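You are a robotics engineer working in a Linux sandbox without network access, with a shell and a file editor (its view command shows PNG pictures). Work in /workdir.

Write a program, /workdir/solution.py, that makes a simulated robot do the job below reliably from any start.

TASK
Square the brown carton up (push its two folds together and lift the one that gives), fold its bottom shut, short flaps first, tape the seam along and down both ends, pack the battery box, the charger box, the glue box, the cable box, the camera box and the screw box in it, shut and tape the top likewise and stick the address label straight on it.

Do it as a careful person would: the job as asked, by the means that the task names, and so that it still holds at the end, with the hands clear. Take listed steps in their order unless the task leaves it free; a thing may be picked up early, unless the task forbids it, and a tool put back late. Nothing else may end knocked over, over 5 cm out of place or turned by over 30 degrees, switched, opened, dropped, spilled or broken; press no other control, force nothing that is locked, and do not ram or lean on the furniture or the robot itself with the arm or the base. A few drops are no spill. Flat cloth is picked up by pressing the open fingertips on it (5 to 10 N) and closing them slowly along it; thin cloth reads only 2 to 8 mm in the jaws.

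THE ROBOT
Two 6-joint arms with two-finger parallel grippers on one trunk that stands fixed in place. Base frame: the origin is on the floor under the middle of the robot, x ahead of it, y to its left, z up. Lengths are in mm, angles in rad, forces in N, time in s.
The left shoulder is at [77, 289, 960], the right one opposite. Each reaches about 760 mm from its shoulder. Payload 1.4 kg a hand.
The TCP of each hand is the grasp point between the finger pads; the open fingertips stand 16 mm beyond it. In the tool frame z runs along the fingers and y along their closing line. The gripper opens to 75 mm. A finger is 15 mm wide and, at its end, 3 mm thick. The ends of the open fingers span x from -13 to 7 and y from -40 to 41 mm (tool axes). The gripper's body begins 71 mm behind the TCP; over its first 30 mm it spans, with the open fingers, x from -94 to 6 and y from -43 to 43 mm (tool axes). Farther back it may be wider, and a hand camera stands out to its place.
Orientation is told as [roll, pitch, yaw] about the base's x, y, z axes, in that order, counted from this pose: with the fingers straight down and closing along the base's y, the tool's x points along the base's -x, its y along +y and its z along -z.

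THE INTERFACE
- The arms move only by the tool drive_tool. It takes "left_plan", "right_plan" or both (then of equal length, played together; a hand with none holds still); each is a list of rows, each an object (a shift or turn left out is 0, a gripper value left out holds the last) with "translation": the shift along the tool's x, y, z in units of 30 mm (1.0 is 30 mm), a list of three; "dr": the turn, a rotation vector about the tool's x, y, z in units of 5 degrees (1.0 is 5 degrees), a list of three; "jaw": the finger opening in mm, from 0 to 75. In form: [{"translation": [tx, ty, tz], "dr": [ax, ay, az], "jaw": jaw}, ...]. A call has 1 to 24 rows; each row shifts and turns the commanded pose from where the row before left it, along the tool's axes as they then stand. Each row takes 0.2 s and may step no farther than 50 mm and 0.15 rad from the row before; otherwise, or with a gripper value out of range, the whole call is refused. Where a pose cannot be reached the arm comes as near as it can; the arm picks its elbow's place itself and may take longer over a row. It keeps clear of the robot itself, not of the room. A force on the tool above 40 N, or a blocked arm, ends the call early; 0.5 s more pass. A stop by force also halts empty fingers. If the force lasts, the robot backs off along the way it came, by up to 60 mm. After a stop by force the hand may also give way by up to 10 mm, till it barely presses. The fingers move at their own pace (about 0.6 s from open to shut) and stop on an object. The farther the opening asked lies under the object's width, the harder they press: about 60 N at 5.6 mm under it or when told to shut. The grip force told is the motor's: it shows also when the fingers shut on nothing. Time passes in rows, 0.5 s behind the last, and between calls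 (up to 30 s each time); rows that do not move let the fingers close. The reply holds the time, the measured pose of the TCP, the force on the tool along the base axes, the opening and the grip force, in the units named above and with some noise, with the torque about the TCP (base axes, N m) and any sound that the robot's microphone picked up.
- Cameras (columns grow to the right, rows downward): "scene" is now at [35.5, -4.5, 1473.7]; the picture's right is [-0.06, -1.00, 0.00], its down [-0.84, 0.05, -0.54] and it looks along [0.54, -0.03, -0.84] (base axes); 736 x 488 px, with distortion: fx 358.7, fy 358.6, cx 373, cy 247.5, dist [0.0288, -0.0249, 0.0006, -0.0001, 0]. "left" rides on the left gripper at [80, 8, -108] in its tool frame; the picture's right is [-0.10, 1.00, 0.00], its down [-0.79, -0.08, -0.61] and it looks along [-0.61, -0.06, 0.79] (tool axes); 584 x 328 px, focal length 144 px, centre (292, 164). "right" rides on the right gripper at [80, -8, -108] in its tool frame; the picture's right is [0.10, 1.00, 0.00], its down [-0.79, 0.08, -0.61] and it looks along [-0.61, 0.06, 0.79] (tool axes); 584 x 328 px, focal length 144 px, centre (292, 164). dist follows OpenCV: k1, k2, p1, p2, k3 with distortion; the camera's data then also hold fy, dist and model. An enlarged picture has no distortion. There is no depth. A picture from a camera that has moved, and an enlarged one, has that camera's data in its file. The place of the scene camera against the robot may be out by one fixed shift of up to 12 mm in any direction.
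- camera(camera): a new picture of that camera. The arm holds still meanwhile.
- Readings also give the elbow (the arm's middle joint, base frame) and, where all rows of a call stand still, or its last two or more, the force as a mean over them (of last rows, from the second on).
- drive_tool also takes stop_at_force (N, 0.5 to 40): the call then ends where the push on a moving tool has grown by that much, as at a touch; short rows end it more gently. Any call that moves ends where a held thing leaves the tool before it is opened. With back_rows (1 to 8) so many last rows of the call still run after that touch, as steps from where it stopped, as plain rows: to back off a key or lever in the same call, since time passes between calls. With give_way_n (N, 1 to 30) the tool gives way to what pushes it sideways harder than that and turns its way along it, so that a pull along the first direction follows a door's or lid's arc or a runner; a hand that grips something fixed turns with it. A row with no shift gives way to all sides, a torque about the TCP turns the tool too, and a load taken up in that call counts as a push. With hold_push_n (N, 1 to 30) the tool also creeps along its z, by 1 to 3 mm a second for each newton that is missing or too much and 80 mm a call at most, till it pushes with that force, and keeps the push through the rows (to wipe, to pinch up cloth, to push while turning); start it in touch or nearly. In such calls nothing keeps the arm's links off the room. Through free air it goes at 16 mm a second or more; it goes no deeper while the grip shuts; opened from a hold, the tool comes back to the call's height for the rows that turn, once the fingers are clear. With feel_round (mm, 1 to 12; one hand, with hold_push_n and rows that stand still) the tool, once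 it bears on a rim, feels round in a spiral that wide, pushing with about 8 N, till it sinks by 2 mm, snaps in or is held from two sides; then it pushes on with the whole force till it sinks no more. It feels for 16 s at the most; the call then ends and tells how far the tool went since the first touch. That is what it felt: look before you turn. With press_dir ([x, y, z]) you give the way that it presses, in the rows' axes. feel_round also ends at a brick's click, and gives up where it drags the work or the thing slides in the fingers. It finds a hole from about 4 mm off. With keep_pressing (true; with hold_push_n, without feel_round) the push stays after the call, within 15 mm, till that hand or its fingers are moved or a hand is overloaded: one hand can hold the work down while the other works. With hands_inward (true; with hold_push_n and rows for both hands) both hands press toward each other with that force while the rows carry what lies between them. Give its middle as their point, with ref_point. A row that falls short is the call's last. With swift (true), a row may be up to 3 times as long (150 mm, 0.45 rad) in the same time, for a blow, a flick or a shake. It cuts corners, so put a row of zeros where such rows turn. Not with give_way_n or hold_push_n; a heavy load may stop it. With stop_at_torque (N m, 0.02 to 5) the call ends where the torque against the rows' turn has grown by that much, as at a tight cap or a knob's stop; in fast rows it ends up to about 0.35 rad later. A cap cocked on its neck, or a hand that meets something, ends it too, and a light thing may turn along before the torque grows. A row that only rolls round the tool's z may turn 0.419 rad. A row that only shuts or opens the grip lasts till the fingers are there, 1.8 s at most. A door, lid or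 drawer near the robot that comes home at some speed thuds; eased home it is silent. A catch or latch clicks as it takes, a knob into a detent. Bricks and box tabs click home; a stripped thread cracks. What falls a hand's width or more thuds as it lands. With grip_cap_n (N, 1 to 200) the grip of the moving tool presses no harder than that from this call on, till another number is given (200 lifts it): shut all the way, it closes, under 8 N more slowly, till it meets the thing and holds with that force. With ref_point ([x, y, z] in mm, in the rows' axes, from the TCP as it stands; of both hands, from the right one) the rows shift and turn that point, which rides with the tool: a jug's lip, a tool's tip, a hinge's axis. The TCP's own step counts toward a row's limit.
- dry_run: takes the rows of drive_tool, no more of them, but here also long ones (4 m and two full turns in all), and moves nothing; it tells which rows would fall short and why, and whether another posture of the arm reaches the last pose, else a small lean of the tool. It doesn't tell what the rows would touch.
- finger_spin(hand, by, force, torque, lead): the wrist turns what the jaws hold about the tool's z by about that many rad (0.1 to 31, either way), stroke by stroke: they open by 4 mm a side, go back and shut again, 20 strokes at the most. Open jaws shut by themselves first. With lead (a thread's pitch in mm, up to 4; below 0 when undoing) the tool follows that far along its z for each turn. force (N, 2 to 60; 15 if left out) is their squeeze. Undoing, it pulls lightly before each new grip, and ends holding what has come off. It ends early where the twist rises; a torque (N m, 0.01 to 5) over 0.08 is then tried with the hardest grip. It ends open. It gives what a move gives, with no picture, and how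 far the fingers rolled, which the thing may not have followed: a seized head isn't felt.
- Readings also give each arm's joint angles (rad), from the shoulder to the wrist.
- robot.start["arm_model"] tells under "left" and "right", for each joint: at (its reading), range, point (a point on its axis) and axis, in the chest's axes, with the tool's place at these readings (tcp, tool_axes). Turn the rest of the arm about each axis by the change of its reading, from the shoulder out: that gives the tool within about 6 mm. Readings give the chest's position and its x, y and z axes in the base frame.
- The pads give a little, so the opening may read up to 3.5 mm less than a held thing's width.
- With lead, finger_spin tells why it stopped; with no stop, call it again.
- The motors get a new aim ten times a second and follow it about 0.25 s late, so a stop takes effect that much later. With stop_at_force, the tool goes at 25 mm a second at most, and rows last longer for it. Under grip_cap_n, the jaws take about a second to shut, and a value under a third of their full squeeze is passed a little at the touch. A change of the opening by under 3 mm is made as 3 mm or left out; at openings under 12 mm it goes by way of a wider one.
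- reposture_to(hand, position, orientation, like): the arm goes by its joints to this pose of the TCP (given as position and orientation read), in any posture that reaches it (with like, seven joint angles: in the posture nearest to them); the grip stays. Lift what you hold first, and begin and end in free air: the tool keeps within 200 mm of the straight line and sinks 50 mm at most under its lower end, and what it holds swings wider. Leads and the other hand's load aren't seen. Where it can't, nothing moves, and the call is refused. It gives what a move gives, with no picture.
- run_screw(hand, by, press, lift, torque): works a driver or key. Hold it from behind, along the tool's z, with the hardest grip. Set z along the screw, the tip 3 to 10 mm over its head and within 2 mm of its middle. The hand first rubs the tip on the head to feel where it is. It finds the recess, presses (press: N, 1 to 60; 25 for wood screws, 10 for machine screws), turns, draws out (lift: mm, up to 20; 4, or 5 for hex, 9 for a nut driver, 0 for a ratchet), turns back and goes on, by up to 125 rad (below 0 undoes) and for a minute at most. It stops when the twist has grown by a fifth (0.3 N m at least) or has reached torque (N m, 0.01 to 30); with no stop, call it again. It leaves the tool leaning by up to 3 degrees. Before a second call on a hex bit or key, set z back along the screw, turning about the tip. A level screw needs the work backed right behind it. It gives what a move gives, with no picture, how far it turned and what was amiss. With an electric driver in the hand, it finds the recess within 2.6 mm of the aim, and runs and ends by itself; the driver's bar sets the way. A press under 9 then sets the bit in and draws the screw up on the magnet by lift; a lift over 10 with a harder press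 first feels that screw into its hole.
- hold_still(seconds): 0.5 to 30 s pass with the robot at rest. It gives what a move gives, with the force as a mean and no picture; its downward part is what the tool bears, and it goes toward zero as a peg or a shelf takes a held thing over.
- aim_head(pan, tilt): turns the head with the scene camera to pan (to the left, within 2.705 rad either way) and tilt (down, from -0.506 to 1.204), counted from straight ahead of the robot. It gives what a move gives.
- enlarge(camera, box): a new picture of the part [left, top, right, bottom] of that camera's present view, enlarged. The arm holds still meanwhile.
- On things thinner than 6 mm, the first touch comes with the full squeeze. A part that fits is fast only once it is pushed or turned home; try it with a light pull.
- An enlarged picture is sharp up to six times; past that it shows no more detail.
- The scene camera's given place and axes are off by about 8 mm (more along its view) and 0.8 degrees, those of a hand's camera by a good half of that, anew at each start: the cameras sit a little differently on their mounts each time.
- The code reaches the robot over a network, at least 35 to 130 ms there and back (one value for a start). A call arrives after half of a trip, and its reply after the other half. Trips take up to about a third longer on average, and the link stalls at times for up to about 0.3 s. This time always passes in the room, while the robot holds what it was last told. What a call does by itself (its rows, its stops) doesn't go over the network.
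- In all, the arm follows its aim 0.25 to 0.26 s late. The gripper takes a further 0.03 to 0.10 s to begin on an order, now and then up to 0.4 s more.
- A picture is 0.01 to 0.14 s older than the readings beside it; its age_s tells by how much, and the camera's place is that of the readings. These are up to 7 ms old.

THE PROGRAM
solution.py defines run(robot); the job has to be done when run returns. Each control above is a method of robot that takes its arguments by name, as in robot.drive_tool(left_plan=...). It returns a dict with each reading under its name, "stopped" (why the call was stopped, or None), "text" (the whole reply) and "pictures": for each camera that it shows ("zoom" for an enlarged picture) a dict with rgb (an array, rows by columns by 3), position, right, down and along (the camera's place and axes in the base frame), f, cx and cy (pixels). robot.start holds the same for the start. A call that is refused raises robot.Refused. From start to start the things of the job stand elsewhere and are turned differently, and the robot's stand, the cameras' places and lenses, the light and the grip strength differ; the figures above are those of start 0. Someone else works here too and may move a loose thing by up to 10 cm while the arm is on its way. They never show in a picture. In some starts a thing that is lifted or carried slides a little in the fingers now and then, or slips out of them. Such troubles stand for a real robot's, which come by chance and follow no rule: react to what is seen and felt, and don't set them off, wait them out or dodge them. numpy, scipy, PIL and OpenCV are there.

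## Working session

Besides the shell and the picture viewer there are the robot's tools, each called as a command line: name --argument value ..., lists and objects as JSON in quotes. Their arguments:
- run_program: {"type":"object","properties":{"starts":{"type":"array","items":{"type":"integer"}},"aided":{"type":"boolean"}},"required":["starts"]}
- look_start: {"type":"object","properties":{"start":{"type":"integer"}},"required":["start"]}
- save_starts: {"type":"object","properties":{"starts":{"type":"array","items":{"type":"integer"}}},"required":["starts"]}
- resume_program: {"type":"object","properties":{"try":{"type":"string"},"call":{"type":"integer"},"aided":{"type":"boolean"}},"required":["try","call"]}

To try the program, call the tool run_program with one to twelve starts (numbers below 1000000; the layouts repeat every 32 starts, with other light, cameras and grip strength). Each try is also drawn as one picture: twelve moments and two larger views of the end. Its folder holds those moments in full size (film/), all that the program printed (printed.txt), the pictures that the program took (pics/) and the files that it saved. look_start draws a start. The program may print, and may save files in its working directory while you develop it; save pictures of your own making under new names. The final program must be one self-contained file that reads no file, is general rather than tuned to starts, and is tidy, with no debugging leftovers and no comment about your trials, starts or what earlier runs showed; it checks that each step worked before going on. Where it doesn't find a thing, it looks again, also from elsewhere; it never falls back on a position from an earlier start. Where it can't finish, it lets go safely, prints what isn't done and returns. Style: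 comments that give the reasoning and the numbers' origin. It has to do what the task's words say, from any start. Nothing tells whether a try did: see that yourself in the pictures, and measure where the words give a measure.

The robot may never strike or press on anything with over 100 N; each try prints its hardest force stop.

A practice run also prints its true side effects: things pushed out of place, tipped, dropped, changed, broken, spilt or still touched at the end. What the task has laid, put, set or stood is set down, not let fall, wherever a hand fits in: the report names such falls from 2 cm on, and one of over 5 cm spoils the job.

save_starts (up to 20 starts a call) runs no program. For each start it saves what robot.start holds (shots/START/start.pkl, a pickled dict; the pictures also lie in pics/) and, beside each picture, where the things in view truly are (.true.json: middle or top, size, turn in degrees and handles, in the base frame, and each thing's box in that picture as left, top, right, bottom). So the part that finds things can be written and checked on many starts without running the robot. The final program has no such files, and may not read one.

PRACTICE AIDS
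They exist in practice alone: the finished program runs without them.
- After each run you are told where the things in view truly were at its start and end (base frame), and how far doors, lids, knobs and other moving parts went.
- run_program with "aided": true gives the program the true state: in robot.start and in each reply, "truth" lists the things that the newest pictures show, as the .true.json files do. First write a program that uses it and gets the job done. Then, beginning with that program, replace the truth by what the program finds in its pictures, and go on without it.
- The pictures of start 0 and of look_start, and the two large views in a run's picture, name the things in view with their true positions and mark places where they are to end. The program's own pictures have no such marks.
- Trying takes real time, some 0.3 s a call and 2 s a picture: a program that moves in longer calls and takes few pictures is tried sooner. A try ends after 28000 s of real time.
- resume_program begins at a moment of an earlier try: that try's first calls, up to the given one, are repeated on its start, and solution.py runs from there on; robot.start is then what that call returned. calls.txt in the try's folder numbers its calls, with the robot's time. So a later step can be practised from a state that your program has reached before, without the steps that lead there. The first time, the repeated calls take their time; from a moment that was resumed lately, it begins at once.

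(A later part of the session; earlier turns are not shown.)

```bash
cd /workdir && cat mk.sh && wc -l src/*.py && cat tmp/x_a.py && cat src/dbg.py
```

```text
#!/bin/bash
# mk.sh [extra files]: build solution.py from src (+ dev extras)
cd /workdir; ./build.sh src/core.py src/bot.py src/things.py src/see.py src/find.py src/room.py src/poses.py src/scene.py src/plan.py src/job.py "$@"
   221 src/bot.py
   154 src/core.py
   109 src/dbg.py
   119 src/dev.py
    85 src/find.py
   724 src/job.py
   206 src/plan.py
   195 src/poses.py
    97 src/room.py
   243 src/scene.py
   212 src/see.py
   106 src/things.py
  2471 total
_sg=Job.see_gun_in_hand
def see_gun_in_hand(self):
    r=_sg(self);self.scene.look('scene');WATCH[:]=[watch_roller];return r
Job.see_gun_in_hand=see_gun_in_hand
_put=Job.put
def put(self,*a):
    WATCH[:]=[];_put(self,*a)
Job.put=put
_tp=Scene.sees_tape
def sees_tape(self,top):
    r=_tp(self,top);log('TAPE',r,np.round(self.dbg*100));return r
Scene.sees_tape=sees_tape
_fs=Job.fold
def fold(self,*a):
    _fs(self,*a);log('FOLDED',true_of('carton'))
Job.fold=fold


# ======== development logging (never part of the final file)
import copy, pickle, time, traceback
np.set_printoptions(precision=1, suppress=True, linewidth=250)
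LOGF = open('log.txt', 'w'); REC = {'views': {}, 'fits': [], 'states': []}; TRUTH = {}; NOW = {'n': 0, 't': 0, 'depth': 0}
def log(*a):
    print(f"[{NOW['n']:3d} {NOW['t']:4.0f}]" + ' ' * NOW['depth'], *a, file=LOGF, flush=True)
class Spy:
    def __init__(s, robot): s._r = robot; s.start = robot.start; s.Refused = robot.Refused
    def __getattr__(s, name):
        f = getattr(s._r, name)
        def g(**k):
            r = f(**k); NOW['n'] += 1; NOW['t'] = r.get('t', NOW['t'])
            for t in r.get('truth', []): TRUTH[t['name'].replace('brown carton ', '')] = dict(t, n=NOW['n'])
            return r
        return g
def true_of(name):
    if name == 'carton':
        s = ''
        if 'inside' in TRUTH: s += f"inside {TRUTH['inside'].get('top')} {TRUTH['inside'].get('yaw')} "
        for k, t in TRUTH.items():
            if 'now' in t and t['n'] == NOW['n'] and k != 'back wall': s += ''.join(w[0] for w in k.replace(' flap', '').split()) + f"={t['now']:.0f} "
        return s
    t = TRUTH.get({'gun': 'red tape gun', 'slip': 'red tape gun', 'label': 'address label'}.get(name, name + ' box'))
    return t and f"{t.get('centre')} {t.get('yaw')} tilt {t.get('tilt')} @{t['n']}"
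_look = Scene.look
def look(self, camera, box=None):
    v = _look(self, camera, box); v.n = NOW['n']
    REC['views'][v.n] = {k: x for k, x in vars(v).items() if k not in ('rgb', 'light', 'tint', 'matches')}; REC['grey'] = self.grey
    return v
Scene.look = look
_fit = fit
def fit(world, views, names, free, plays):
    before = copy.deepcopy(world); t0 = time.process_time(); share = _fit(world, views, names, free, plays)
    REC['fits'].append((NOW['n'], before, [v.n for v in views], names, free, plays, share, copy.deepcopy(world)))
    if len(names) == 1: log(f'FIT {names[0]} {share:.2f}', [v.n for v in views], world[names[0]], '| true', true_of(names[0]))
    else: log(f'FIT {share:.2f} cpu {time.process_time() - t0:.1f}', {k: world[k] for k in free if k in ERRORS})
    return share
WATCH = []
def true_roller(arms):
    g = TRUTH['red tape gun']; p, R = arms.pose('right'); c = np.array(g['centre']); d = unit(c - g['handles'][0]); z = -R[:, 2]; z = unit(z - d * (z @ d))
    gx = from_rotvec(-z * math.atan2(18, 93.5)) @ d
    return c + 141.5 * gx - 50.5 * np.cross(z, gx), gx
def watch_carton(arms): return '| ' + true_of('carton')
def watch_roller(arms):
    t = TRUTH['inside']; K = turn(Z, wrap(t['yaw'], 180) + 90); p, gx = true_roller(arms); g = K.T @ gx
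    return f"| roller {np.round(K.T @ (p - t['top'])).astype(int)} g{math.degrees(math.atan2(g[1], -g[2])):.0f} skew{math.degrees(g[0]):.0f} in {t['top']} {t['yaw']}"
def force_of(arms, h):
    a = arms.arm[h]; q = read_joints(arms.reply, h); c = joints_for(h, *a.sent)
    if c is None: return np.zeros(3)
    w = 1 / (stiction(q) * STIFFNESS); tau = (c - q - a.bend(q, 0 * Z)) * STIFFNESS
    return np.linalg.lstsq(a.lever(q, a.point) * w[:, None], tau * w, rcond=None)[0]
def lead_of(arms, h, sent):
    q = joints_for(h, *sent); d = apart(sent, read_pose(arms.reply, h))[0]
    j = 0 if q is None else np.abs(q - read_joints(arms.reply, h)).max()
    return f' LEAD{d:.0f}/{j:.2f}' if (d > 78 or j > 0.19) and np.any(arms.arm[h].push) else ''
_send = Arms.send
def send(self, commands, jaw, options):
    try: _send(self, commands, jaw, options)
    finally:
        r = self.reply
        log(f'm{len(commands) - 1}', *(f"{h[0]}:{np.round(self.spot(h)).astype(int)} lag{np.round(self.lag(h)).astype(int)} P{np.round(self.arm[h].push).astype(int)} w{self.width(h):.0f}{lead_of(self, h, commands[-1][h])}" for h in commands[0]),
            r['stopped'] or '', *(v for k, v in r.items() if 'sound' in k or 'heard' in k or 'reach' in k), *(w(self) for w in WATCH))
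Arms.send = send
def traced(name, f):
    def g(self, *a, **k):
        log('>', name, *(x for x in a if isinstance(x, (str, int)) or (isinstance(x, np.ndarray) and x.size < 5))); NOW['depth'] += 1
        try: return f(self, *a, **k)
        except Exception as e:
            log('EXC', name, repr(e)); raise
        finally: NOW['depth'] -= 1
    return g
for _n in ('look_round make_room take put park slide_flat hold_ledge square_once carry draw_in fold_short_flaps crease_long_flaps see_gun_in_hand shut_long_flaps lay_tape tape pack '
           'take_label stick_label return_gun back_off').split():
    if hasattr(Job, _n): setattr(Job, _n, traced(_n, getattr(Job, _n)))
STOP_AFTER = None
_attempt = Job.attempt
def attempt(self, name, step):
    log('=====', name)
    REC['states'].append((NOW['n'], name, pickle.dumps((self.world, {h: vars(a) for h, a in self.arms.arm.items()}, self.scene.on_table, self.scene.feeder, self.scene.grey,
                                                        self.held, self.packed, self.gun_home, self.plan and {k: v for k, v in vars(self.plan).items() if k != 'scene'}))))
    try: ok = _attempt(self, name, step)
    except Exception:
        log(traceback.format_exc()); print(traceback.format_exc()[-700:]); ok = False
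    if name == 'look round' and ok:
        REC['world'] = copy.deepcopy(self.world); p = self.plan
        log('PLAN', p.tipping, p.taping, p.packing, p.squaring, 'table', self.world['table'].ravel(), 'board', self.world['board'])
        for k in ('carton', 'gun', 'label', *BOXES): log(k, self.world[k][:3], true_of(k))
    pickle.dump(REC, open('rec.pkl', 'wb'))
    return ok and name != STOP_AFTER
Job.attempt = attempt
OLDS = None
_steps = Job.steps
def steps(self):
    s = _steps(self)
    if not OLDS: return s
    OLD = min(OLDS, key=lambda o: abs(o[0] - self.robot.start['t']))
    import base64
    world, arm, self.scene.on_table, self.scene.feeder, self.scene.grey, self.held, self.packed, self.gun_home, plan = pickle.loads(base64.b64decode(OLD[2]))
    self.world.update(world); self.plan = Plan.__new__(Plan); vars(self.plan).update(plan, scene=self.scene)
    for h in HANDS:
        vars(self.arms.arm[h]).update(arm[h]); log(h, 'off', apart(self.arms.pose(h), self.arms.goal(h)))
    self.scene.aim(*HEAD[0])
    return s[[name for name, _ in s].index(OLD[1]):]
Job.steps = steps
_run = run
def run(robot):
    _run(Spy(robot))
```

```bash
cd /workdir && cat tmp/kin.py
```

```text
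"""kinematic mock of the whole job: kin.py [-v] N.."""
exec(open('/workdir/tmp/v2.py').read())
import copy,traceback
from scipy.spatial.transform import Rotation as Rot
VERB='-v' in sys.argv
class Mock:
    class Refused(Exception): pass
    def __init__(s,n):
        s.start=pickle.load(open(f'/workdir/shots/{n%32}/start.pkl','rb'))
        s.r=dict(s.start);s.n=0;s.rows=0;s.pics=0;s.worst={}
        s.P={h:read_pose(s.start,h) for h in HANDS}
    def note(s,key,val):
        k=(s.step,key)
        if val<s.worst.get(k,(1e9,))[0]: s.worst[k]=(val,s.where())
    def where(s):
        return '>'.join(f.name for f in traceback.extract_stack() if f.name in vars(Job) and f.name not in('attempt','__init__'))
    def drive_tool(s,left_plan=None,right_plan=None,**k):
        s.n+=1;r=dict(s.r);job=s.job;s.rows+=len(left_plan or right_plan)
        for h,pl in (('left',left_plan),('right',right_plan)):
            if not pl: continue
            assert len(pl)<=24
            p,R=s.P[h]
            for i,row in enumerate(pl):
                t=np.array(row.get('translation',[0,0,0]))*30;d=np.radians(np.array(row.get('dr',[0,0,0]))*5)
                assert np.linalg.norm(t)<=50 and np.linalg.norm(d)<=.15,(t,d)
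                p=p+R@t;R=R@from_rotvec(d)
                if 'jaw' in row:
                    r[h+'_width']=row['jaw']
                    fr=[f for f in sys._current_frames().values()][0]
                    while fr and fr.f_code.co_name!='take': fr=fr.f_back
                    if row['jaw']==0 and fr and hand_for(fr.f_locals['name'])==h: r[h+'_width']=fr.f_locals['width']-2
                s.note(h+' reach',reach(h,p,R)*100)
                s.note(h+' stand',gap_to_stand(h,(p,R)))
            s.P[h]=(p,R)
            a=job.arms.arm[h];q=joints_for(h,p,R)
            q=a.q
            pp,RR=pose_for(h,q)
            r[h+'_joint angles']=list(np.insert(q,2,0))
            r[h+'_position']=list(pp);r[h+'_orientation']=list(Rot.from_matrix(RR@DOWN.T).as_euler('xyz'))
        r["sound"]="rip";s.r=r;return r
    def reposture_to(s,**k): return s.r
    def hold_still(s,seconds): s.rows+=seconds*5;return s.r
def mock_job(n,W):
    rob=Mock(n);rob.step='';job=Job(rob);rob.job=job;sc=job.scene
    def pic(*a,**k): rob.pics+=1
    def survey():
        sc.rest();job.world.update(copy.deepcopy({k:v for k,v in W.items() if k not in ERRORS}));sc.on_table={'carton','gun','label',*BOXES};sc.feeder=job.world['label'][:3]
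        for hand in HANDS:
            mirror=vec(SIDE[hand],1,SIDE[hand],SIDE[hand])
            for (x,y,z),lean in SURVEY: sc.go(hand,tip_at(vec(x,y if hand=='left' else -y-80,z),leaning(*mirror*lean)))
            sc.rest(hand)
    sc.survey=survey;sc.look=sc.look_closer=sc.aim=sc.see_carton=pic;sc.sees_tape=sc.sees_inside=lambda top:True;sc.locate=lambda *a,**k:True
    play=job.arms.play
    def checked(paths,**k):
        A=job.arms;wh=rob.where()
        for i in range(len(next(iter(paths.values())))):
            B={h:arm_balls(h,paths[h][i] if h in paths else A.goal(h),A.width(h),A.arm[h].carried) for h in HANDS}
            rob.note('arms',gap_between(*(np.delete(B[h],range(len(B[h])-12-len(A.arm[h].carried),len(B[h])-12),0) for h in HANDS))-25)
            for h in paths:
                if 'take_label' not in wh: rob.note(h+' fixtures',gap(B[h],sc.fixtures()))
                for name in sc.on_table-{'carton','label'}:
                    if not wh.endswith('take') and not wh.endswith('put'): rob.note(h+' '+name,gap(B[h],[sc.block_of(name)]))
                if 'carton' in sc.on_table and sys._getframe(1).f_code.co_name=='go' and not sys._getframe(1).f_locals['but']: rob.note(h+' carton',gap(B[h],[sc.block_of('carton')]))
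        play(paths,**k)
    job.arms.play=checked
    for nm in ("put","slide_flat","carry"):
        def wrapf(f,nm):
            def g(*a):
                if VERB: print('    ',nm,*([job.held[a[0]][0],job.world[job.held[a[0]][0]],'->',a[1]] if nm=='put' else a if nm=="slide_flat" else ()))
                rob.counts[nm]=rob.counts.get(nm,0)+1
                return f(*a)
            return g
        setattr(job,nm,wrapf(getattr(job,nm),nm))
    rob.counts={}
    return rob,job
def picture(job,tag):
    im=np.full((230,400,3),255,np.uint8);px=lambda p:(int((600-p[1])/3.5),int((900-p[0])/3.5))
    (near,right),(far,left)=job.world['table'];cv2.rectangle(im,px((near,right)),px((far,left)),(180,180,180))
    if job.plan is not None:
        for b in job.plan.keep_out: cv2.circle(im,px(b),max(1,int(b[3]/3.5)),(220,240,255),-1)
    for m,K,h in job.scene.blocks():
        cv2.polylines(im,[cv2.convexHull(np.array([px(m+K@((2*c-1)*h)) for c in CORNERS]))],True,(200,0,0))
    cv2.putText(im,tag,(5,20),0,.6,(0,0,255),2);return im
def go(n):
    W=pickle.load(open('/workdir/tmp/worlds.pkl','rb'))[n];rob,job=mock_job(n,W);t0=time.time();out=[];ims=[];times=[]
    for name,step in job.steps()+[("gun back",job.return_gun),("free",job.free_hands)]:
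        rob.step=name;t1=time.time()
        if VERB: print(name)
        try: step()
        except Failed as e: out.append(f'  FAILED {name}: {e} in '+'>'.join(f.name for f in traceback.extract_tb(e.__traceback__)));break
        finally:
            if name in('look round','make room'): ims.append(picture(job,str(n)))
            if time.time()-t1>12: times.append(f'{name} {time.time()-t1:.0f}s')
    p=job.plan
    head=f'{n}: near {p.near:.0f} tip {p.tipping} tape {p.taping} pack {p.packing} sq {p.squaring} {rob.counts} calls {rob.n} pics {rob.pics} T {rob.rows*.2+rob.n*.6:.0f} cpu {time.time()-t0:.0f} {times}'
    low={}
    for (st,key),(v,wh) in rob.worst.items():
        if v<(1 if 'reach' in key else -2) and v<low.get((key,wh),(99,))[0]: low[key,wh]=(v,st)
    out+=[f'  {key} {v:.0f} {wh} ({st})' for (key,wh),(v,st) in low.items()]
    return '\n'.join([head]+out),np.hstack(ims) if len(ims)==2 else np.hstack(ims*2)
if __name__=='__main__':
    import multiprocessing as mp
    N=[int(a) for a in sys.argv[1:] if a.isdigit()] or list(pickle.load(open('/workdir/tmp/worlds.pkl','rb')));ims=[]
    for text,im in (mp.Pool(2).imap(go,N) if len(N)>1 else map(go,N)): print(text,flush=True);ims.append(im)
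    ims+=[ims[0]*0]*(len(ims)%2);cv2.imwrite('/workdir/tmp/t.png',np.vstack([np.hstack(ims[i:i+2]) for i in range(0,len(ims),2)]))
```

```bash
cd /workdir && sed -i "s/log('TAPE',r,np.round(self.dbg\*100))/log('TAPE',r)/" tmp/x_a.py && sed -n 1,380p src/job.py
```

```text
# ---------------------------------------------------------------- the job

class Job:
    def __init__(self, robot):
        self.robot, self.arms = robot, Arms(robot)
        self.scene = Scene(robot, self.arms)
        self.world, self.plan = self.scene.world, None
        self.held, self.packed, self.gun_home = {}, set(), None

    @property
    def carton(self):
        return self.world["carton"]

    @property
    def tipped(self):
        return round(self.carton[TIPPED])

    def supposing(self, entries, values):
        """The carton's state with these entries changed."""
        state = self.carton.copy()
        state[entries] = values
        return state

    def expect(self, entries, values):
        """Note what a move should have done to the carton, so that the next look seeks it there."""
        self.world["carton"] = self.supposing(entries, values)

    def flaps(self, short):
        """The entries of the state for the short or the long flaps that are uppermost."""
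        return np.array([0, 2]) + (4 if self.tipped == 1 else 8) + (0 if short else 1)

    def check_carton(self, *others):
        """Look at the carton with the arms out of the way; one that holds the gun is aside already."""
        self.scene.rest(*(hand for hand in HANDS if hand == "left" or hand not in self.held))
        if not others and self.tipped in TOP and np.any(self.carton[self.flaps(short=False)] != 90):
            others = [self.supposing(self.flaps(short=False), angles) for angles in itertools.product((0, 53), repeat=2)]
        self.scene.see_carton(*others)

    def confirm_carton(self):
        """Someone may have moved it while the hands were on their way."""
        before = self.carton
        if not self.scene.locate("carton", [self.scene.look_closer("carton")], (8, 8, 3), play=15) or distance(before, self.carton) > 12:
            raise Failed("the carton is not where it was")
        self.world["carton"] = before

    # ---- taking and putting

    def holds(self, hand):
        """Whether the hand still has its load; a lost one is forgotten."""
        if hand in self.held and self.held[hand][0] != "label" and self.arms.width(hand) < 10:
            print(f"the {self.held[hand][0]} has slipped out")
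            self.forget(hand)
        return hand in self.held

    def forget(self, hand):
        arm = self.arms.arm[hand]
        arm.load, arm.point, arm.carried = (0.0, np.zeros(3)), TIP, EMPTY
        self.held.pop(hand, None)

    def note_grip(self, hand, name, grasp):
        arm, held = self.arms.arm[hand], inverse(grasp)
        self.held[hand] = name, grasp
        self.scene.on_table.discard(name)
        arm.carried = balls_of(name, held)
        if name == "gun":
            arm.load = GUN_WEIGHT, held[0] + held[1] @ GUN_BALANCE

    def best_grasp(self, name, grasps):
        blocks = self.scene.blocks(name)
        return best_of(grasps, lambda grasp: self.plan.grasp_room(name, self.world[name], grasp, blocks))

    def take(self, name, grasp):
        """Pick a thing up. False if it has been moved, so that the grasp must be chosen anew."""
        arms, scene, hand = self.arms, self.scene, hand_for(name)
        planned, width = compose(frame_of(name, self.world[name]), grasp), width_in(name, grasp)
        jaw = best_of((width + 24, width + 14), lambda jaw: 2 * scene.room(hand, planned, scene.blocks(name), jaw=jaw))[0]
        scene.go(hand, shifted(planned, 55 * Z), jaw=min(jaw, 75))
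        if not scene.locate_under(hand, name):
            scene.rest(hand)
            scene.find(name)
            return False
        pose = compose(frame_of(name, self.world[name]), grasp)
        if np.any(np.array(apart(pose, planned)) > (12, 8)):
            return False
        arms.line(hand, shifted(pose, 28 * Z), step=15)
        arms.settle(hand, tries=3)
        arms.line(hand, pose, step=8)
        arms.settle(hand, within=3, tries=1)
        # The fingers centre the thing between them; any other miss stays in the grasp.
        miss = pose[1].T @ (arms.pose(hand)[0] - pose[0]) * (1, 0, 1)
        arms.grip(hand, 0, grip_cap_n=200 if name == "gun" else 40)
        if not 10 < arms.grip(hand, 0) < width + 8:
            arms.grip(hand, min(jaw, 75))
            arms.shift(hand, 55 * Z, step=15)
            raise Failed(f"the fingers did not close on the {name}")
        self.note_grip(hand, name, squared(shifted(grasp, grasp[1] @ miss)))
        arms.shift(hand, 55 * Z, step=12)
        return self.holds(hand)

    def set_down(self, hand, pose, opening):
        """From just above to 2 mm lower than the pose, so that the load stands before the fingers open."""
        self.arms.line(hand, shifted(pose, -2 * Z), step=4)
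        if not self.holds(hand):
            raise Failed("the load was lost on the way")
        self.forget(hand)
        self.arms.grip(hand, min(self.arms.width(hand) + opening, 75), grip_cap_n=200)

    def put(self, hand, place):
        name, grasp = self.held[hand]
        pose = compose(frame_of(name, place), grasp)
        self.scene.go(hand, shifted(pose, 55 * Z))
        self.arms.line(hand, shifted(pose, 14 * Z), step=12)
        self.arms.settle(hand, within=2.5, tries=2)
        self.set_down(hand, pose, 16)
        self.world[name] = np.array(place[:3])
        self.scene.on_table.add(name)
        self.arms.shift(hand, 55 * Z, step=15)
        self.scene.locate_under(hand, name)

    def refind(self, name):
        """Seek a thing that is neither in a hand nor known to be on the table."""
        if name not in self.scene.on_table and not self.holds(hand_for(name)):
            self.scene.rest()
            self.scene.find(name)

    def park(self, name):
        """Move a box or the gun out of the way of the work, if possible to where it can be taken upright."""
        hand = hand_for(name)
        for _ in range(6):
            self.refind(name)
            if self.holds(hand):
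                return self.put(hand, self.plan.parking(*self.held[hand])[0])
            # It does no harm if the hand brushes the flat carton.
            grasps, blocks = grasps_for(name), self.scene.blocks(name, *["carton"] * int(self.carton[WALLS] < 10))
            marks = [min(self.plan.grasp_room(name, self.world[name], grasp, blocks), 0.6 if abs(skew_of(grasp)) < 10 else 0.3) for grasp in grasps]
            likely = [grasps[k] for k in np.argsort(np.negative(marks), kind="stable")[:4] if marks[k] > max(max(marks) - 0.25, -0.6)]
            if not likely:
                raise Failed(f"the {name} lies out of reach")
            self.take(name, best_of(likely, lambda grasp: 0.4 + self.plan.parking(name, squared(grasp))[1])[0])
        raise Failed(f"the {name} could not be picked up")

    def fetch(self, name):
        """Take a box or the gun with the upright grasp that its use needs."""
        for _ in range(5):
            self.refind(name)
            if self.holds(hand_for(name)):
                return
            grasp, mark = self.best_grasp(name, grasps_for(name, upright=True))
            if mark < 0.1:
                self.park(name)
            else:
                self.take(name, grasp)
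        raise Failed(f"the {name} could not be picked up")

    # ---- getting ready

    def look_round(self):
        self.arms.start_afresh()
        self.scene.survey()
        self.plan, self.gun_home = Plan(self.scene), self.world["gun"].copy()

    def make_room(self):
        """Things in the way go first, the leftmost before the others; then the boxes that cannot be taken upright."""
        for name, _ in list(self.held.values()):
            self.park(name)
        for limit, names in ((0, ("gun", *BOXES)), (0.6, BOXES)):
            for name in sorted(names, key=lambda name: -self.world[name][1]):
                self.refind(name)
                if self.plan.out_of_the_way(name, self.world[name]) < limit:
                    self.park(name)

    def see_flat(self):
        self.scene.rest()
        if not self.scene.locate("carton", [self.scene.look_closer("carton")], play=40):
            self.scene.find("carton")
            self.scene.turn_right_way_round(self.scene.look_closer("carton"))

    def slide_flat(self, end):
        """Two fingertips press on the flat carton, 4 N each, and take it along."""
        arms, start = self.arms, self.carton[:3]
        across, blocks = turn(Z, -(start[2] + wrap(end[2] - start[2]) / 2)) @ Y, self.scene.blocks("carton")

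        def poses(hand, option):
            spot = vec(0, -HALF_WIDE, TABLE + 2 * CARD) + SIDE[hand] * option[0] * across
            way = [local(flat_between(start, end, t), *spot) for t in np.linspace(0, 1, 5)]
            facing = heading(way[2] - vec(60, 300 * SIDE[hand], 0))
            return [tip_at(point, leaning(facing, option[1], 0, 60 * SIDE[hand])) for point in way]

        def rating(hand, option):
            return min(self.scene.room(hand, pose, blocks, (0, 0, -4)) for pose in poses(hand, option)[::2])

        spreads = (150, 110) if abs(across[1]) > 0.8 else (110,)
        ways = both(lambda hand: poses(hand, best_of(itertools.product(spreads, (15, 30, 45, 0, 55)), functools.partial(rating, hand))[0]))
        for hand in HANDS:
            self.scene.go(hand, shifted(ways[hand][0], 35 * Z), jaw=0)
        arms.together(lambda hand: shifted(ways[hand][0], 12 * Z), step=12)
        arms.together(lambda hand: ways[hand][0], lambda hand: -4 * Z, step=4)
        slip = both(lambda hand: (arms.spot(hand) - arms.spot(hand, ways[hand][0])) * (1, 1, 0))
        arms.follow(both(lambda hand: [shifted(pose, slip[hand]) for pose in ways[hand][1:]]), step=8)
        for _ in range(2):
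            # Friction holds the soft arms back: they go on by what they lack.
            lack = both(lambda hand: (arms.spot(hand, ways[hand][-1]) + slip[hand] - arms.spot(hand)) * (1, 1, 0))
            arms.together(lambda hand: shifted(arms.goal(hand), 0.8 * lack[hand]), step=6)
        arms.together(lambda hand: shifted(arms.goal(hand), -arms.lag(hand) * (1, 1, 0)))
        arms.together(lambda hand: shifted(arms.goal(hand), 35 * Z), lambda hand: 0 * Z, step=9)
        self.expect(slice(3), end)

    def lay_ready(self):
        """Drag the flat carton to the squaring place, 30 degrees at most at a time."""
        self.see_flat()
        stops = self.plan.drag_route(self.carton[:3]) if distance(self.carton, self.plan.squaring) > 12 else []
        for stop in stops:
            for _ in range(8):
                if distance(self.carton, stop) < (12 if stop is stops[-1] else 25):
                    break
                self.slide_flat(flat_between(self.carton, stop, 30 / max(30, abs(wrap(stop[2] - self.carton[2])))))
                self.see_flat()
            else:
                raise Failed("the flat carton does not follow the fingers")

    # ---- squaring up

    def hold_ledge(self):
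        """The lower layer's flap juts 4 mm beyond the upper one's, with a gap between them: the left fingertip feels
        for the table, goes into that gap and holds the lower layer down."""
        arms, scene = self.arms, self.scene
        arms.arm["left"].point = TIP_CORNER
        scene.go("left", ledge_pose(self.carton, -150, TABLE + 30), jaw=0, but=["carton"] if self.carton[WALLS] < 10 else ())
        if not scene.locate("carton", [scene.look("left")], (4, 4, 1), play=10):
            self.confirm_carton()
        place = self.carton[:3]
        arms.line("left", ledge_pose(place, -150, TABLE + 10), step=10)
        arms.settle("left")
        arms.line("left", ledge_pose(place, -150, TABLE - 5), step=2)
        table = arms.spot("left")[2]
        for ahead in (-146, -129):
            arms.line("left", ledge_pose(place, ahead, table + 6), step=4)
            arms.settle("left", within=1, tries=3)
        # Right in against the card before it presses, or it slips off the ledge; the carton yields by 4 mm.
        arms.line("left", ledge_pose(place, -125, table + 1), step=2)
        arms.line("left", arms.goal("left"), push=turn(Z, place[2]) @ LEDGE_PUSH, rows=4)
        self.expect(slice(2), local(place, 4, 0, 0)[:2])

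    def raise_wall(self, place, angles, table, force=1.5):
        push = turn(Z, place[2]) @ vec(0, sin(angles[-1] + 30), cos(angles[-1])) * force
        self.arms.follow({"right": [lifting_pose(place, angle, table) for angle in angles]}, push={"right": push}, step=6)

    def square_once(self):
        arms, scene, table = self.arms, self.scene, TABLE + 2.5
        self.hold_ledge()
        place, walls, K = self.carton[:3], self.carton[WALLS], turn(Z, self.carton[2])
        if walls < 25:
            beside = shifted(lifting_pose(place, 0), -K @ Y * 17)
            scene.go("right", shifted(beside, 30 * Z), jaw=0, but=["carton"])
            arms.line("right", shifted(beside, 10 * Z), step=10)
            arms.settle("right", within=2, tries=2)
            arms.line("right", shifted(beside, -3 * Z), push=-3 * Z, step=4)
            table = arms.spot("right")[2]
            # Slowly, or the fingertip sticks on the table and then jumps at the card.
            arms.line("right", tip_at(local(place, -35, -286, table), beside[1]), push=K @ vec(0, 4, -3), step=1.5)
            self.raise_wall(place, (3, 6, 10), table, 3)
            self.raise_wall(place, (15, 20, 30, 40), table)
            self.expect(WALLS, 38)
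            if not scene.locate("carton", [scene.look_closer("carton")], (8, 8, 3, 10)) or self.carton[WALLS] < 20:
                self.raise_wall(place, (30, 20, 10, 3), table, 0)
                self.expect(WALLS, 2)
                raise Failed("the right fold did not give")
            walls = 40
        else:
            walls = max(walls - 25, 20)
            scene.go("right", shifted(lifting_pose(place, walls), -K @ Y * 40), jaw=0, but=["carton"])
        # The creases spring back by a third, and less the longer they are held: so the walls go as far as they can.
        self.raise_wall(place, np.linspace(walls, 90, 6), table)
        self.raise_wall(place, (105, 120, 135, 148), table)
        arms.hold(8)
        self.raise_wall(place, (135, 120, 105, 90, 75, 60), table, 0)
        arms.shift("right", K @ vec(0, -50, 20))
        arms.line("left", arms.goal("left"), push=0 * Z, rows=3)
        arms.shift("left", K @ vec(-20, 0, 35), step=10)
        self.expect(WALLS, 88)

    def square_up(self):
        for _ in range(4):
            if self.carton[WALLS] < 25:
                self.expect(WALLS, 2)
                self.lay_ready()
            self.square_once()
            self.arms.arm["left"].point = TIP
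            self.check_carton(self.supposing(WALLS, 55), self.supposing(WALLS, 5))
            if self.carton[WALLS] > 85:
                self.plan.keep_out = self.plan.keep_out_when_square
                return
        raise Failed("the walls spring back")

    # ---- moving the carton

    def carry(self, way_from):
        """Both fingertips squeeze the end walls and take the carton through the stops that way_from gives."""
        arms, way = self.arms, way_from(self.carton)
        leans, mark = self.plan.pokes(way, self.scene.blocks("carton"))
        if mark < -0.6:
            raise Failed("the hands cannot get at the carton's ends")

        def go(stop, off=0.0, squeeze=0.0, effort=lambda hand: 0, **options):
            arms.together(lambda hand: poke_pose(hand, stop, leans[hand], off),
                          lambda hand: turn(Z, stop[1]) @ Y * -SIDE[hand] * squeeze + effort(hand), **options)

        def share(last, stop, hand):
            """Each hand bears half the weight in the air, and half the friction, a third of that, on the table."""
            half = (CARTON_WEIGHT + BOX_WEIGHT * len(self.packed)) / 2
            if way[1][0][2] > way[0][0][2] + 1:
                return half * Z * (stop is not way[-1])
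            return half / 3 * unit(poke_pose(hand, stop, leans[hand])[0] - poke_pose(hand, last, leans[hand])[0])

        for hand in HANDS:
            self.scene.go(hand, poke_pose(hand, way[0], leans[hand], 40), jaw=0)
        if not self.scene.locate("carton", [self.scene.look(hand) for hand in HANDS], (8, 8, 3, 3), play=15):
            self.confirm_carton()
        way = way_from(self.carton)
        go(way[0], 17)
        arms.settle(*HANDS, within=2, tries=2)
        go(way[0], 2, step=5)
        go(way[0], squeeze=squeeze_for(way), rows=4)
        if abs(np.linalg.norm(arms.spot("left") - arms.spot("right")) - 2 * (HALF_LONG + CARD)) > 15:
            raise Failed("the fingertips are not on the end walls")
        for last, stop in zip(way, way[1:]):
            go(stop, squeeze=squeeze_for(way), effort=functools.partial(share, last, stop), step=10, swing=3)
        go(way[-1], rows=4)
        go(way[-1], 40, step=8)

    def move_to(self, place):
        for _ in range(3):
            if distance(self.carton, place) < 14:
                return
            self.carry(lambda start: moving_way(start, place, self.tipped))
            self.expect(slice(3), place)
            self.check_carton()
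        raise Failed("the carton does not go where it should")

    def tip_till(self, tipped):
        """The open tube is taken only once, straight from where it was squared up: each squeeze may shear it."""
        self.check_carton()
        for _ in range(5):
            if self.tipped == tipped:
                return
            if self.tipped > 0:
                self.move_to(self.plan.tipping)
            elif self.carton[WALLS] < 75:
                self.square_up()
            before = self.carton
            self.carry(lambda start: tipping_way(start, self.plan.tipping, self.tipped))
            self.expect([0, 1, 2, TIPPED], (*self.plan.tipping, self.tipped + 1))
            self.check_carton(before)
        raise Failed("the carton does not tip over")

    # ---- flaps

    def fold(self, pose_of, normal_of, angles, force, most):
        """Both fingertips follow their flaps. Each pushes the harder the more its flap lags, and also along the flap
        against any slipping: nearer the crease it would shove the whole carton."""
        arms, forces = self.arms, both(lambda hand: vec(force, 0.5))
        for angle in angles[1:]:
            axes = both(lambda hand: np.array([normal_of(hand, angle), normal_of(hand, angle - 90)]))
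            for _ in range(3):
                arms.together(lambda hand: pose_of(hand, angle), lambda hand: forces[hand] @ axes[hand], step=9, rows=2)
                lags = both(lambda hand: axes[hand] @ arms.lag(hand))
                forces = both(lambda hand: np.clip(forces[hand] + 0.2 * lags[hand], (1, -1.5), (most, 3.5)))
                if np.max(list(lags.values())) < 7:
                    break
            if np.max(list(lags.values())) > 25:
                raise Failed("a flap does not give")

    def come_to_flaps(self, pose_of, normal_of, angle):
        for hand in HANDS:
            self.scene.go(hand, shifted(pose_of(hand, angle, 18), 35 * Z), jaw=0)
        self.confirm_carton()
        self.arms.together(lambda hand: pose_of(hand, angle, 18), step=12)
        self.arms.settle(*HANDS, within=2.5, tries=2)
```

```bash
cd /workdir && sed -n 381,724p src/job.py
```

```text
        self.arms.together(lambda hand: pose_of(hand, angle), lambda hand: 2 * normal_of(hand, angle), step=6)

    def fold_short_flaps(self):
        """They stay shut only after they have been bent far in and held there."""
        arms, place, top, entries = self.arms, self.carton[:3], TOP[self.tipped], self.flaps(short=True)

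        def pose_of(hand, angle, off=3.0):
            return short_flap_pose(hand, place, top, angle, off)

        def normal_of(hand, angle):
            return turn(Z, place[2]) @ vec(0, -SIDE[hand] * cos(angle), -sin(angle))

        first = min(0, *self.carton[entries])
        self.come_to_flaps(pose_of, normal_of, first)
        self.fold(pose_of, normal_of, (first, 20, 40, 60, 80, 100, 120, 140, 155), 3, 4)
        arms.hold(4)
        arms.follow(both(lambda hand: [pose_of(hand, angle) for angle in (130, 100, 70, 50)]), push=both(lambda hand: 0 * Z), step=10)
        arms.together(lambda hand: shifted(arms.goal(hand), 75 * Z - 30 * normal_of(hand, 0)), step=20)
        self.expect(entries, 88)
        self.check_carton()
        if min(self.carton[entries]) < 70:
            raise Failed("a short flap springs back too far")
        self.expect(entries, 90)

    def crease_long_flaps(self):
        """Held shut for a while, they spring back to about 53 degrees: near enough for one hand to shut both."""
        arms, place, top, entries = self.arms, self.carton[:3], TOP[self.tipped], self.flaps(short=False)

        def pose_of(hand, angle, off=3.0):
            return long_flap_pose(hand, place, top, angle, off)

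        def normal_of(hand, angle):
            return turn(Z, place[2]) @ vec(SIDE[hand] * cos(angle), 0, -sin(angle))

        first = min(self.carton[entries]) - 3
        self.come_to_flaps(pose_of, normal_of, first)
        self.fold(pose_of, normal_of, np.linspace(first, 90, 10), 5, 8)
        arms.together(lambda hand: pose_of(hand, 90), lambda hand: -9 * Z, rows=2)
        arms.hold(7)
        away = both(lambda hand: turn(Z, place[2]) @ Y * SIDE[hand])
        arms.together(lambda hand: pose_of(hand, 90), lambda hand: 0 * Z, rows=2)
        arms.follow(both(lambda hand: [pose_of(hand, 70), pose_of(hand, 50, 8), pose_of(hand, 30, 15),
                                       shifted(pose_of(hand, 30, 15), 150 * away[hand] + 30 * Z)]), step=12)
        self.expect(entries, 53)
        self.check_carton()
        if min(self.carton[entries]) < 30:
            raise Failed("a long flap springs back too far")

    def fold_flaps(self):
        """A short flap that stands a few degrees too high jams the long ones, so a second try begins with it too."""
        self.check_carton()
        self.move_to(self.plan.tipping if self.tipped == 1 else self.plan.packing)
        if self.carton[self.flaps(short=False)].max() < 25:
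            self.fold_short_flaps()
        self.crease_long_flaps()

    # ---- tape

    def see_gun_in_hand(self):
        if not self.holds("right"):
            raise Failed("the tape gun was lost")
        views = [self.scene.look("right"), self.scene.look_closer("slip")]
        if not self.scene.locate("slip", views, (3, 1, 3, 2, 6, 3), play=15):
            raise Failed("the tape gun does not sit in the hand as it should")
        held = gun_in_hand(self.world["slip"])
        self.note_grip("right", "gun", inverse(held))
        self.arms.arm["right"].point = held[0] + held[1] @ ROLLER
        return held

    def shut_long_flaps(self, place, top):
        """The open left fingers come down astride the seam and close in as the flaps go down."""
        arms = self.arms
        arms.arm["left"].point = TIP_CORNER
        self.scene.go("left", straddle_pose(place, top, 75), jaw=75)
        self.confirm_carton()
        arms.settle("left", within=2, tries=2)
        arms.line("left", straddle_pose(place, top, 44), step=10, jaw=68)
        if self.carton[self.flaps(short=False)].min() < 80:
            for above, jaw, force in ((32, 58, 5), (18, 48, 9)):
                arms.line("left", straddle_pose(place, top, above), push=-force * Z, step=6, jaw=jaw, rows=2)
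        arms.bear("left", straddle_pose(place, top, 0), HOLD_PUSH, step=6, jaw=42)
        if arms.spot("left")[2] > top + 13:
            raise Failed("the long flaps do not go down")
        self.expect(self.flaps(short=False), 89)

    def lay_tape(self):
        """Up the far right end wall, along the seam and down the other end, never leaving the card: tape holds only
        where the roller has pressed it, and is cut some 80 mm beyond the last such place. The soft hold lets the
        carton slide a little, so both edges are found by feel."""
        arms, scene, place, top = self.arms, self.scene, self.carton[:3], TOP[self.tipped]
        K, held, aside = turn(Z, place[2]), inverse(self.held["right"][1]), 0.0

        def roll(along, height, pitch, push=(0, 0), step=7):
            nonlocal aside
            arms.line("right", taping_pose(place, held, along, height, pitch, aside), push=K @ vec(0, *push), step=step, swing=4)
            if not self.holds("right"):
                raise Failed("the tape gun was lost")
            off, along, height = K.T @ (arms.spot("right") - vec(*place[:2], 0))
            aside = np.clip(aside - 0.5 * off, -14, 14)
            return along, height

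        scene.go("right", taping_pose(place, held, -190, top - 20, 25))
        self.shut_long_flaps(place, top)
        roll(-160, top - 55, 25, step=15)
        held = self.see_gun_in_hand()
        roll(-150, top - 55, 25)
        arms.settle("right", within=3)
        wall, _ = roll(-135, top - 55, 25, (5.5, 0), step=4)
        wall, _ = roll(min(wall, -130), top - 21, 25, (5.5, 0))
        # The arm yields 8 mm a newton, and the roller would shoot that far past the edge: so it eases off first.
        for up in range(-10, 24, 5):
            along, _ = roll(wall, top + up, 25, (2, 0))
            if along > wall + 10:
                break
        _, height = roll(max(along, wall + 18), top + 10, 25, (0, -6))
        for along in (60, 105):
            _, height = roll(wall + along, height, 20, (1, -6))
        # The tape now holds the flaps; the left hand makes way and holds the carton by the far flap.
        arms.shift("left", 40 * Z, push=0 * Z, step=10)
        arms.arm["left"].point = TIP
        scene.go("left", pin_pose(place, top, 30), jaw=0, but=["carton"])
        arms.bear("left", pin_pose(place, top, -4), HOLD_PUSH, step=6)
        for along, pitch in ((140, 10), (175, 0), (205, -25), (235, -50)):
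            _, height = roll(wall + along, height, pitch, (1, -6))
        for beyond in range(245, 285, 4):
            along, lower = roll(wall + beyond, height, -55, (1, -4))
            if lower < height - 8:
                break
        along, _ = roll(along, lower - 5, -58, (-5.5, -1))
        along, _ = roll(along, top - 30, -58, (-5.5, -1))
        for down in (1, 3, 4):
            along, height = roll(along, top - 55, -58, (-5.5, -down))
            if height < top - 48:
                break
        roll(along + 25, top - 55, -45)
        roll(along + 42, top - 58, -25)
        roll(along + 42, top + 55, -25, step=12)
        arms.shift("left", vec(0, 30, 40), push=0 * Z, step=12)

    def tape(self):
        self.check_carton()
        if self.holds("right") and distance(self.carton, self.plan.taping) > 14:
            self.put("right", self.world["gun"])
        if not self.holds("right"):
            self.move_to(self.plan.taping)
            self.world["slip"] = np.zeros(6)
            self.fetch("gun")
            self.check_carton()
        self.lay_tape()
        self.scene.rest("left")
        self.put("right", self.world["gun"])
        self.check_carton()
        if not self.scene.sees_tape(TOP[self.tipped]):
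            raise Failed("the tape does not run along the seam and down both ends")
        self.expect(self.flaps(short=False), 90)

    # ---- packing

    def over_carton(self):
        """The left hand's pose above the open top."""
        return best_of((entry_pose(self.carton, lean) for lean in (12, 18, 24, 30)), lambda pose: self.scene.room("left", pose, []))[0]

    def pack(self, name):
        arms, scene = self.arms, self.scene
        if name in self.packed:
            return
        self.check_carton()
        if name not in scene.on_table and not self.holds("left"):
            # It has slipped out of the fingers, maybe over the carton.
            scene.go("left", self.over_carton())
            if scene.sees_inside(name):
                return self.packed.add(name)
        if self.holds("left") and distance(self.carton, self.plan.packing) > 14:
            self.park(name)
        self.move_to(self.plan.packing)
        self.fetch(name)
        entry, inside = self.over_carton(), packing_pose(self.carton, name, self.held["left"][1])
        scene.go("left", entry)
        if not self.holds("left"):
            raise Failed("the load was lost on the way")
        self.confirm_carton()
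        arms.settle("left", within=3, tries=2)
        arms.line("left", blend(entry, inside, 0.8), step=15)
        self.packed.add(name)
        arms.line("left", shifted(inside, 10 * Z), step=10)
        self.set_down("left", inside, 13)
        arms.line("left", blend(inside, entry, 0.2), step=8)
        arms.line("left", entry, step=20)
        if not scene.sees_inside(name):
            scene.rest()
            if scene.seek(name):
                self.packed.remove(name)
                raise Failed("the box lies on the table")

    # ---- label

    def take_label(self):
        arms, scene, plan = self.arms, self.scene, self.plan
        self.check_carton()
        self.world["label"] = np.r_[scene.feeder, LABEL_HEIGHT]
        if not scene.locate("label", [scene.look_closer("label")], (8, 8, 3)):
            scene.find("label")
        scene.feeder = self.world["label"][:3]
        if plan.labelling_needs(self.carton[:3])[1] < 0.5:
            self.move_to(plan.choose(places_near(self.carton, range(325, 461, 15), range(-20, -261, -20), range(0, 61, 15)), plan.labelling_needs))
        grasp = plan.label_grasp(self.carton)[0]

        def pose(along, up):
            return label_pose(self.world["label"], along, self.world["label"][3] + up, *grasp)

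        def on_feeder():
            return scene.locate("label", [scene.look("left")], (5, 5, 2, 5), play=12)

        scene.go("left", pose(-95, 30), jaw=24)
        if not on_feeder():
            raise Failed("the label is not where it was")
        arms.line("left", pose(-75, 0), step=12)
        arms.settle("left")
        arms.line("left", pose(LABEL_GRIP, 0), step=6)
        arms.settle("left", tries=2)
        # The label will slant as the fingers do: they rise first, so that they do not dig it into the feeder.
        rise = LABEL_STIFF * cos(grasp[2])
        arms.line("left", pose(LABEL_GRIP, rise), step=3)
        arms.grip("left", 0)
        arms.follow({"left": [pose(LABEL_GRIP - back, rise + up) for back, up in ((10, 8), (30, 25), (60, 60), (100, 140))]}, step=7)
        if on_feeder():
            raise Failed("the label has stayed on its feeder")
        self.held["left"] = "label", grasp[:2]
        # It hangs down at about 47 degrees.
        hanging = np.array([(21, 0, -22, 38), (50, 0, -51, 38)])
        arms.arm["left"].carried = carried_along(hanging, inverse(label_pose(np.zeros(3), 0, 0, *grasp[:2])))

    def stick_label(self):
        arms, scene = self.arms, self.scene
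        if not self.holds("left"):
            self.take_label()
        top, spot, grasp = TOP[3], label_spot(self.carton), self.held["left"][1]
        scene.go("left", label_pose(spot, -11, top + 110, *grasp))
        arms.line("left", label_pose(spot, -11, top + 88, *grasp))
        arms.settle("left")
        # Its far end touches first, and the hand swings down about that.
        arms.follow({"left": [label_pose(spot, along, top + up, *grasp) for along, up in ((-11, 70), (-21, 55), (-31, 35), (-39, 18), (-42, 10))]}, step=6)
        arms.arm["left"].carried = EMPTY

        def dab(along, across, then=lambda: None):
            arms.line("right", dab_pose(spot, along, across, 12), step=15)
            arms.line("right", dab_pose(spot, along, across), push=-4 * Z, step=4)
            then()
            arms.line("right", dab_pose(spot, along, across, 12), push=0 * Z, step=6)

        def let_go():
            arms.grip("left", 14)
            arms.line("left", label_pose(spot, -85, top + 11, *grasp), step=5)
            self.forget("left")

        scene.go("right", dab_pose(spot, 42, 0, 40), jaw=0)
        dab(42, 0, let_go)
        arms.line("left", label_pose(spot, -130, top + 50, *grasp))
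        scene.rest("left")
        for along, across in ((0, 0), (-42, 22), (-42, -22), (42, -22), (42, 22)):
            dab(along, across)
        arms.shift("right", 40 * Z)
        self.check_carton()
        self.world["label"] = np.r_[spot, top]
        if not scene.locate("label", [scene.look_closer("carton")]):
            raise Failed("the label is not on the carton")

    def return_gun(self):
        for _ in range(4):
            self.refind("gun")
            if self.holds("right"):
                self.put("right", self.gun_home)
            # Well within the 50 mm and 30 degrees that are allowed.
            if np.linalg.norm((self.world["gun"] - self.gun_home)[:2]) < 25 and abs(wrap(self.world["gun"][2] - self.gun_home[2])) < 15:
                return
            blocks = self.scene.blocks("gun")
            grasp, mark = best_of(grasps_for("gun"), lambda grasp: min(self.plan.grasp_room("gun", self.world["gun"], grasp, blocks),
                                                                      self.plan.grasp_room("gun", self.gun_home, squared(grasp), blocks)))
            if mark < -0.3:
                self.park("gun")
            else:
                self.take("gun", grasp)
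        raise Failed("the tape gun could not be put back")

    # ---- the whole

    def free_hands(self):
        """Whatever is still held is laid down."""
        if self.holds("left") and self.held["left"][0] in BOXES:
            self.park(self.held["left"][0])
        self.scene.rest()

    def steps(self):
        def closing(end):
            return [(f"fold the {end} flaps", self.fold_flaps), (f"tape the {end}", self.tape)]

        return [("look round", self.look_round), ("make room", self.make_room), ("square the carton up", self.square_up),
                ("turn its bottom up", lambda: self.tip_till(1)), *closing("bottom"), ("stand it upright", lambda: self.tip_till(3)),
                *((f"pack the {name} box", functools.partial(self.pack, name)) for name in BOXES),
                *closing("top"), ("stick the label on", self.stick_label)]

    def back_off(self):
        """Stop pushing, then draw the hands back along their fingers and up; out of the carton straight up."""
        arms = self.arms
        arms.together(arms.pose, lambda hand: 0 * Z, rows=3)
        for hand in HANDS:
            if not self.holds(hand):
                self.forget(hand)
            p, R = arms.goal(hand)
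            if hand == "left" and self.tipped == 3 and p[2] < TOP[3] + 60 and gap(np.array([(*p, 0)]), [self.scene.block_of("carton")]) < -15 \
                    and self.carton[self.flaps(short=True)].max() < 45:
                arms.line(hand, self.over_carton(), step=12)
                continue
            options = [(p - back * R[:, 2] + up * Z, R) for back, up in ((35, 35), (0, 45), (40, 0), (0, 0))]
            if self.held.get(hand, "-")[0] == "gun" and abs(R[2, 2]) < 0.5:
                # The roller comes off an end wall first.
                outward = turn(Z, self.carton[2]) @ Y
                outward *= np.sign(outward @ (arms.spot(hand) - local(self.carton, 0, 0, 0)))
                options = [(p + out * outward + up * Z, R) for out, up in ((25, 70), (0, 70), (0, 0))]
            arms.line(hand, best_of(options, lambda pose: 1 + self.scene.room(hand, pose, []))[0], step=12)

    def attempt(self, name, step):
        """Each step begins by looking, so after a mishap it can simply be begun again."""
        for _ in range(6):
            try:
                step()
                return True
            except (Failed, self.robot.Refused) as trouble:
                print(f"{name}: {trouble}")
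            try:
                self.back_off()
            except (Failed, self.robot.Refused) as trouble:
                print(f"backing off: {trouble}")
        return False


def run(robot):
    job = Job(robot)
    steps = job.steps()
    while steps and job.attempt(*steps[0]):
        del steps[0]
    tidying = [("put the tape gun back", job.return_gun)] * (job.gun_home is not None) + [("clear the hands", job.free_hands)]
    steps += [step for step in tidying if not job.attempt(*step)]
    print("Not done: " + "; ".join(name for name, _ in steps) if steps else "The parcel is packed, taped and labelled.")
```

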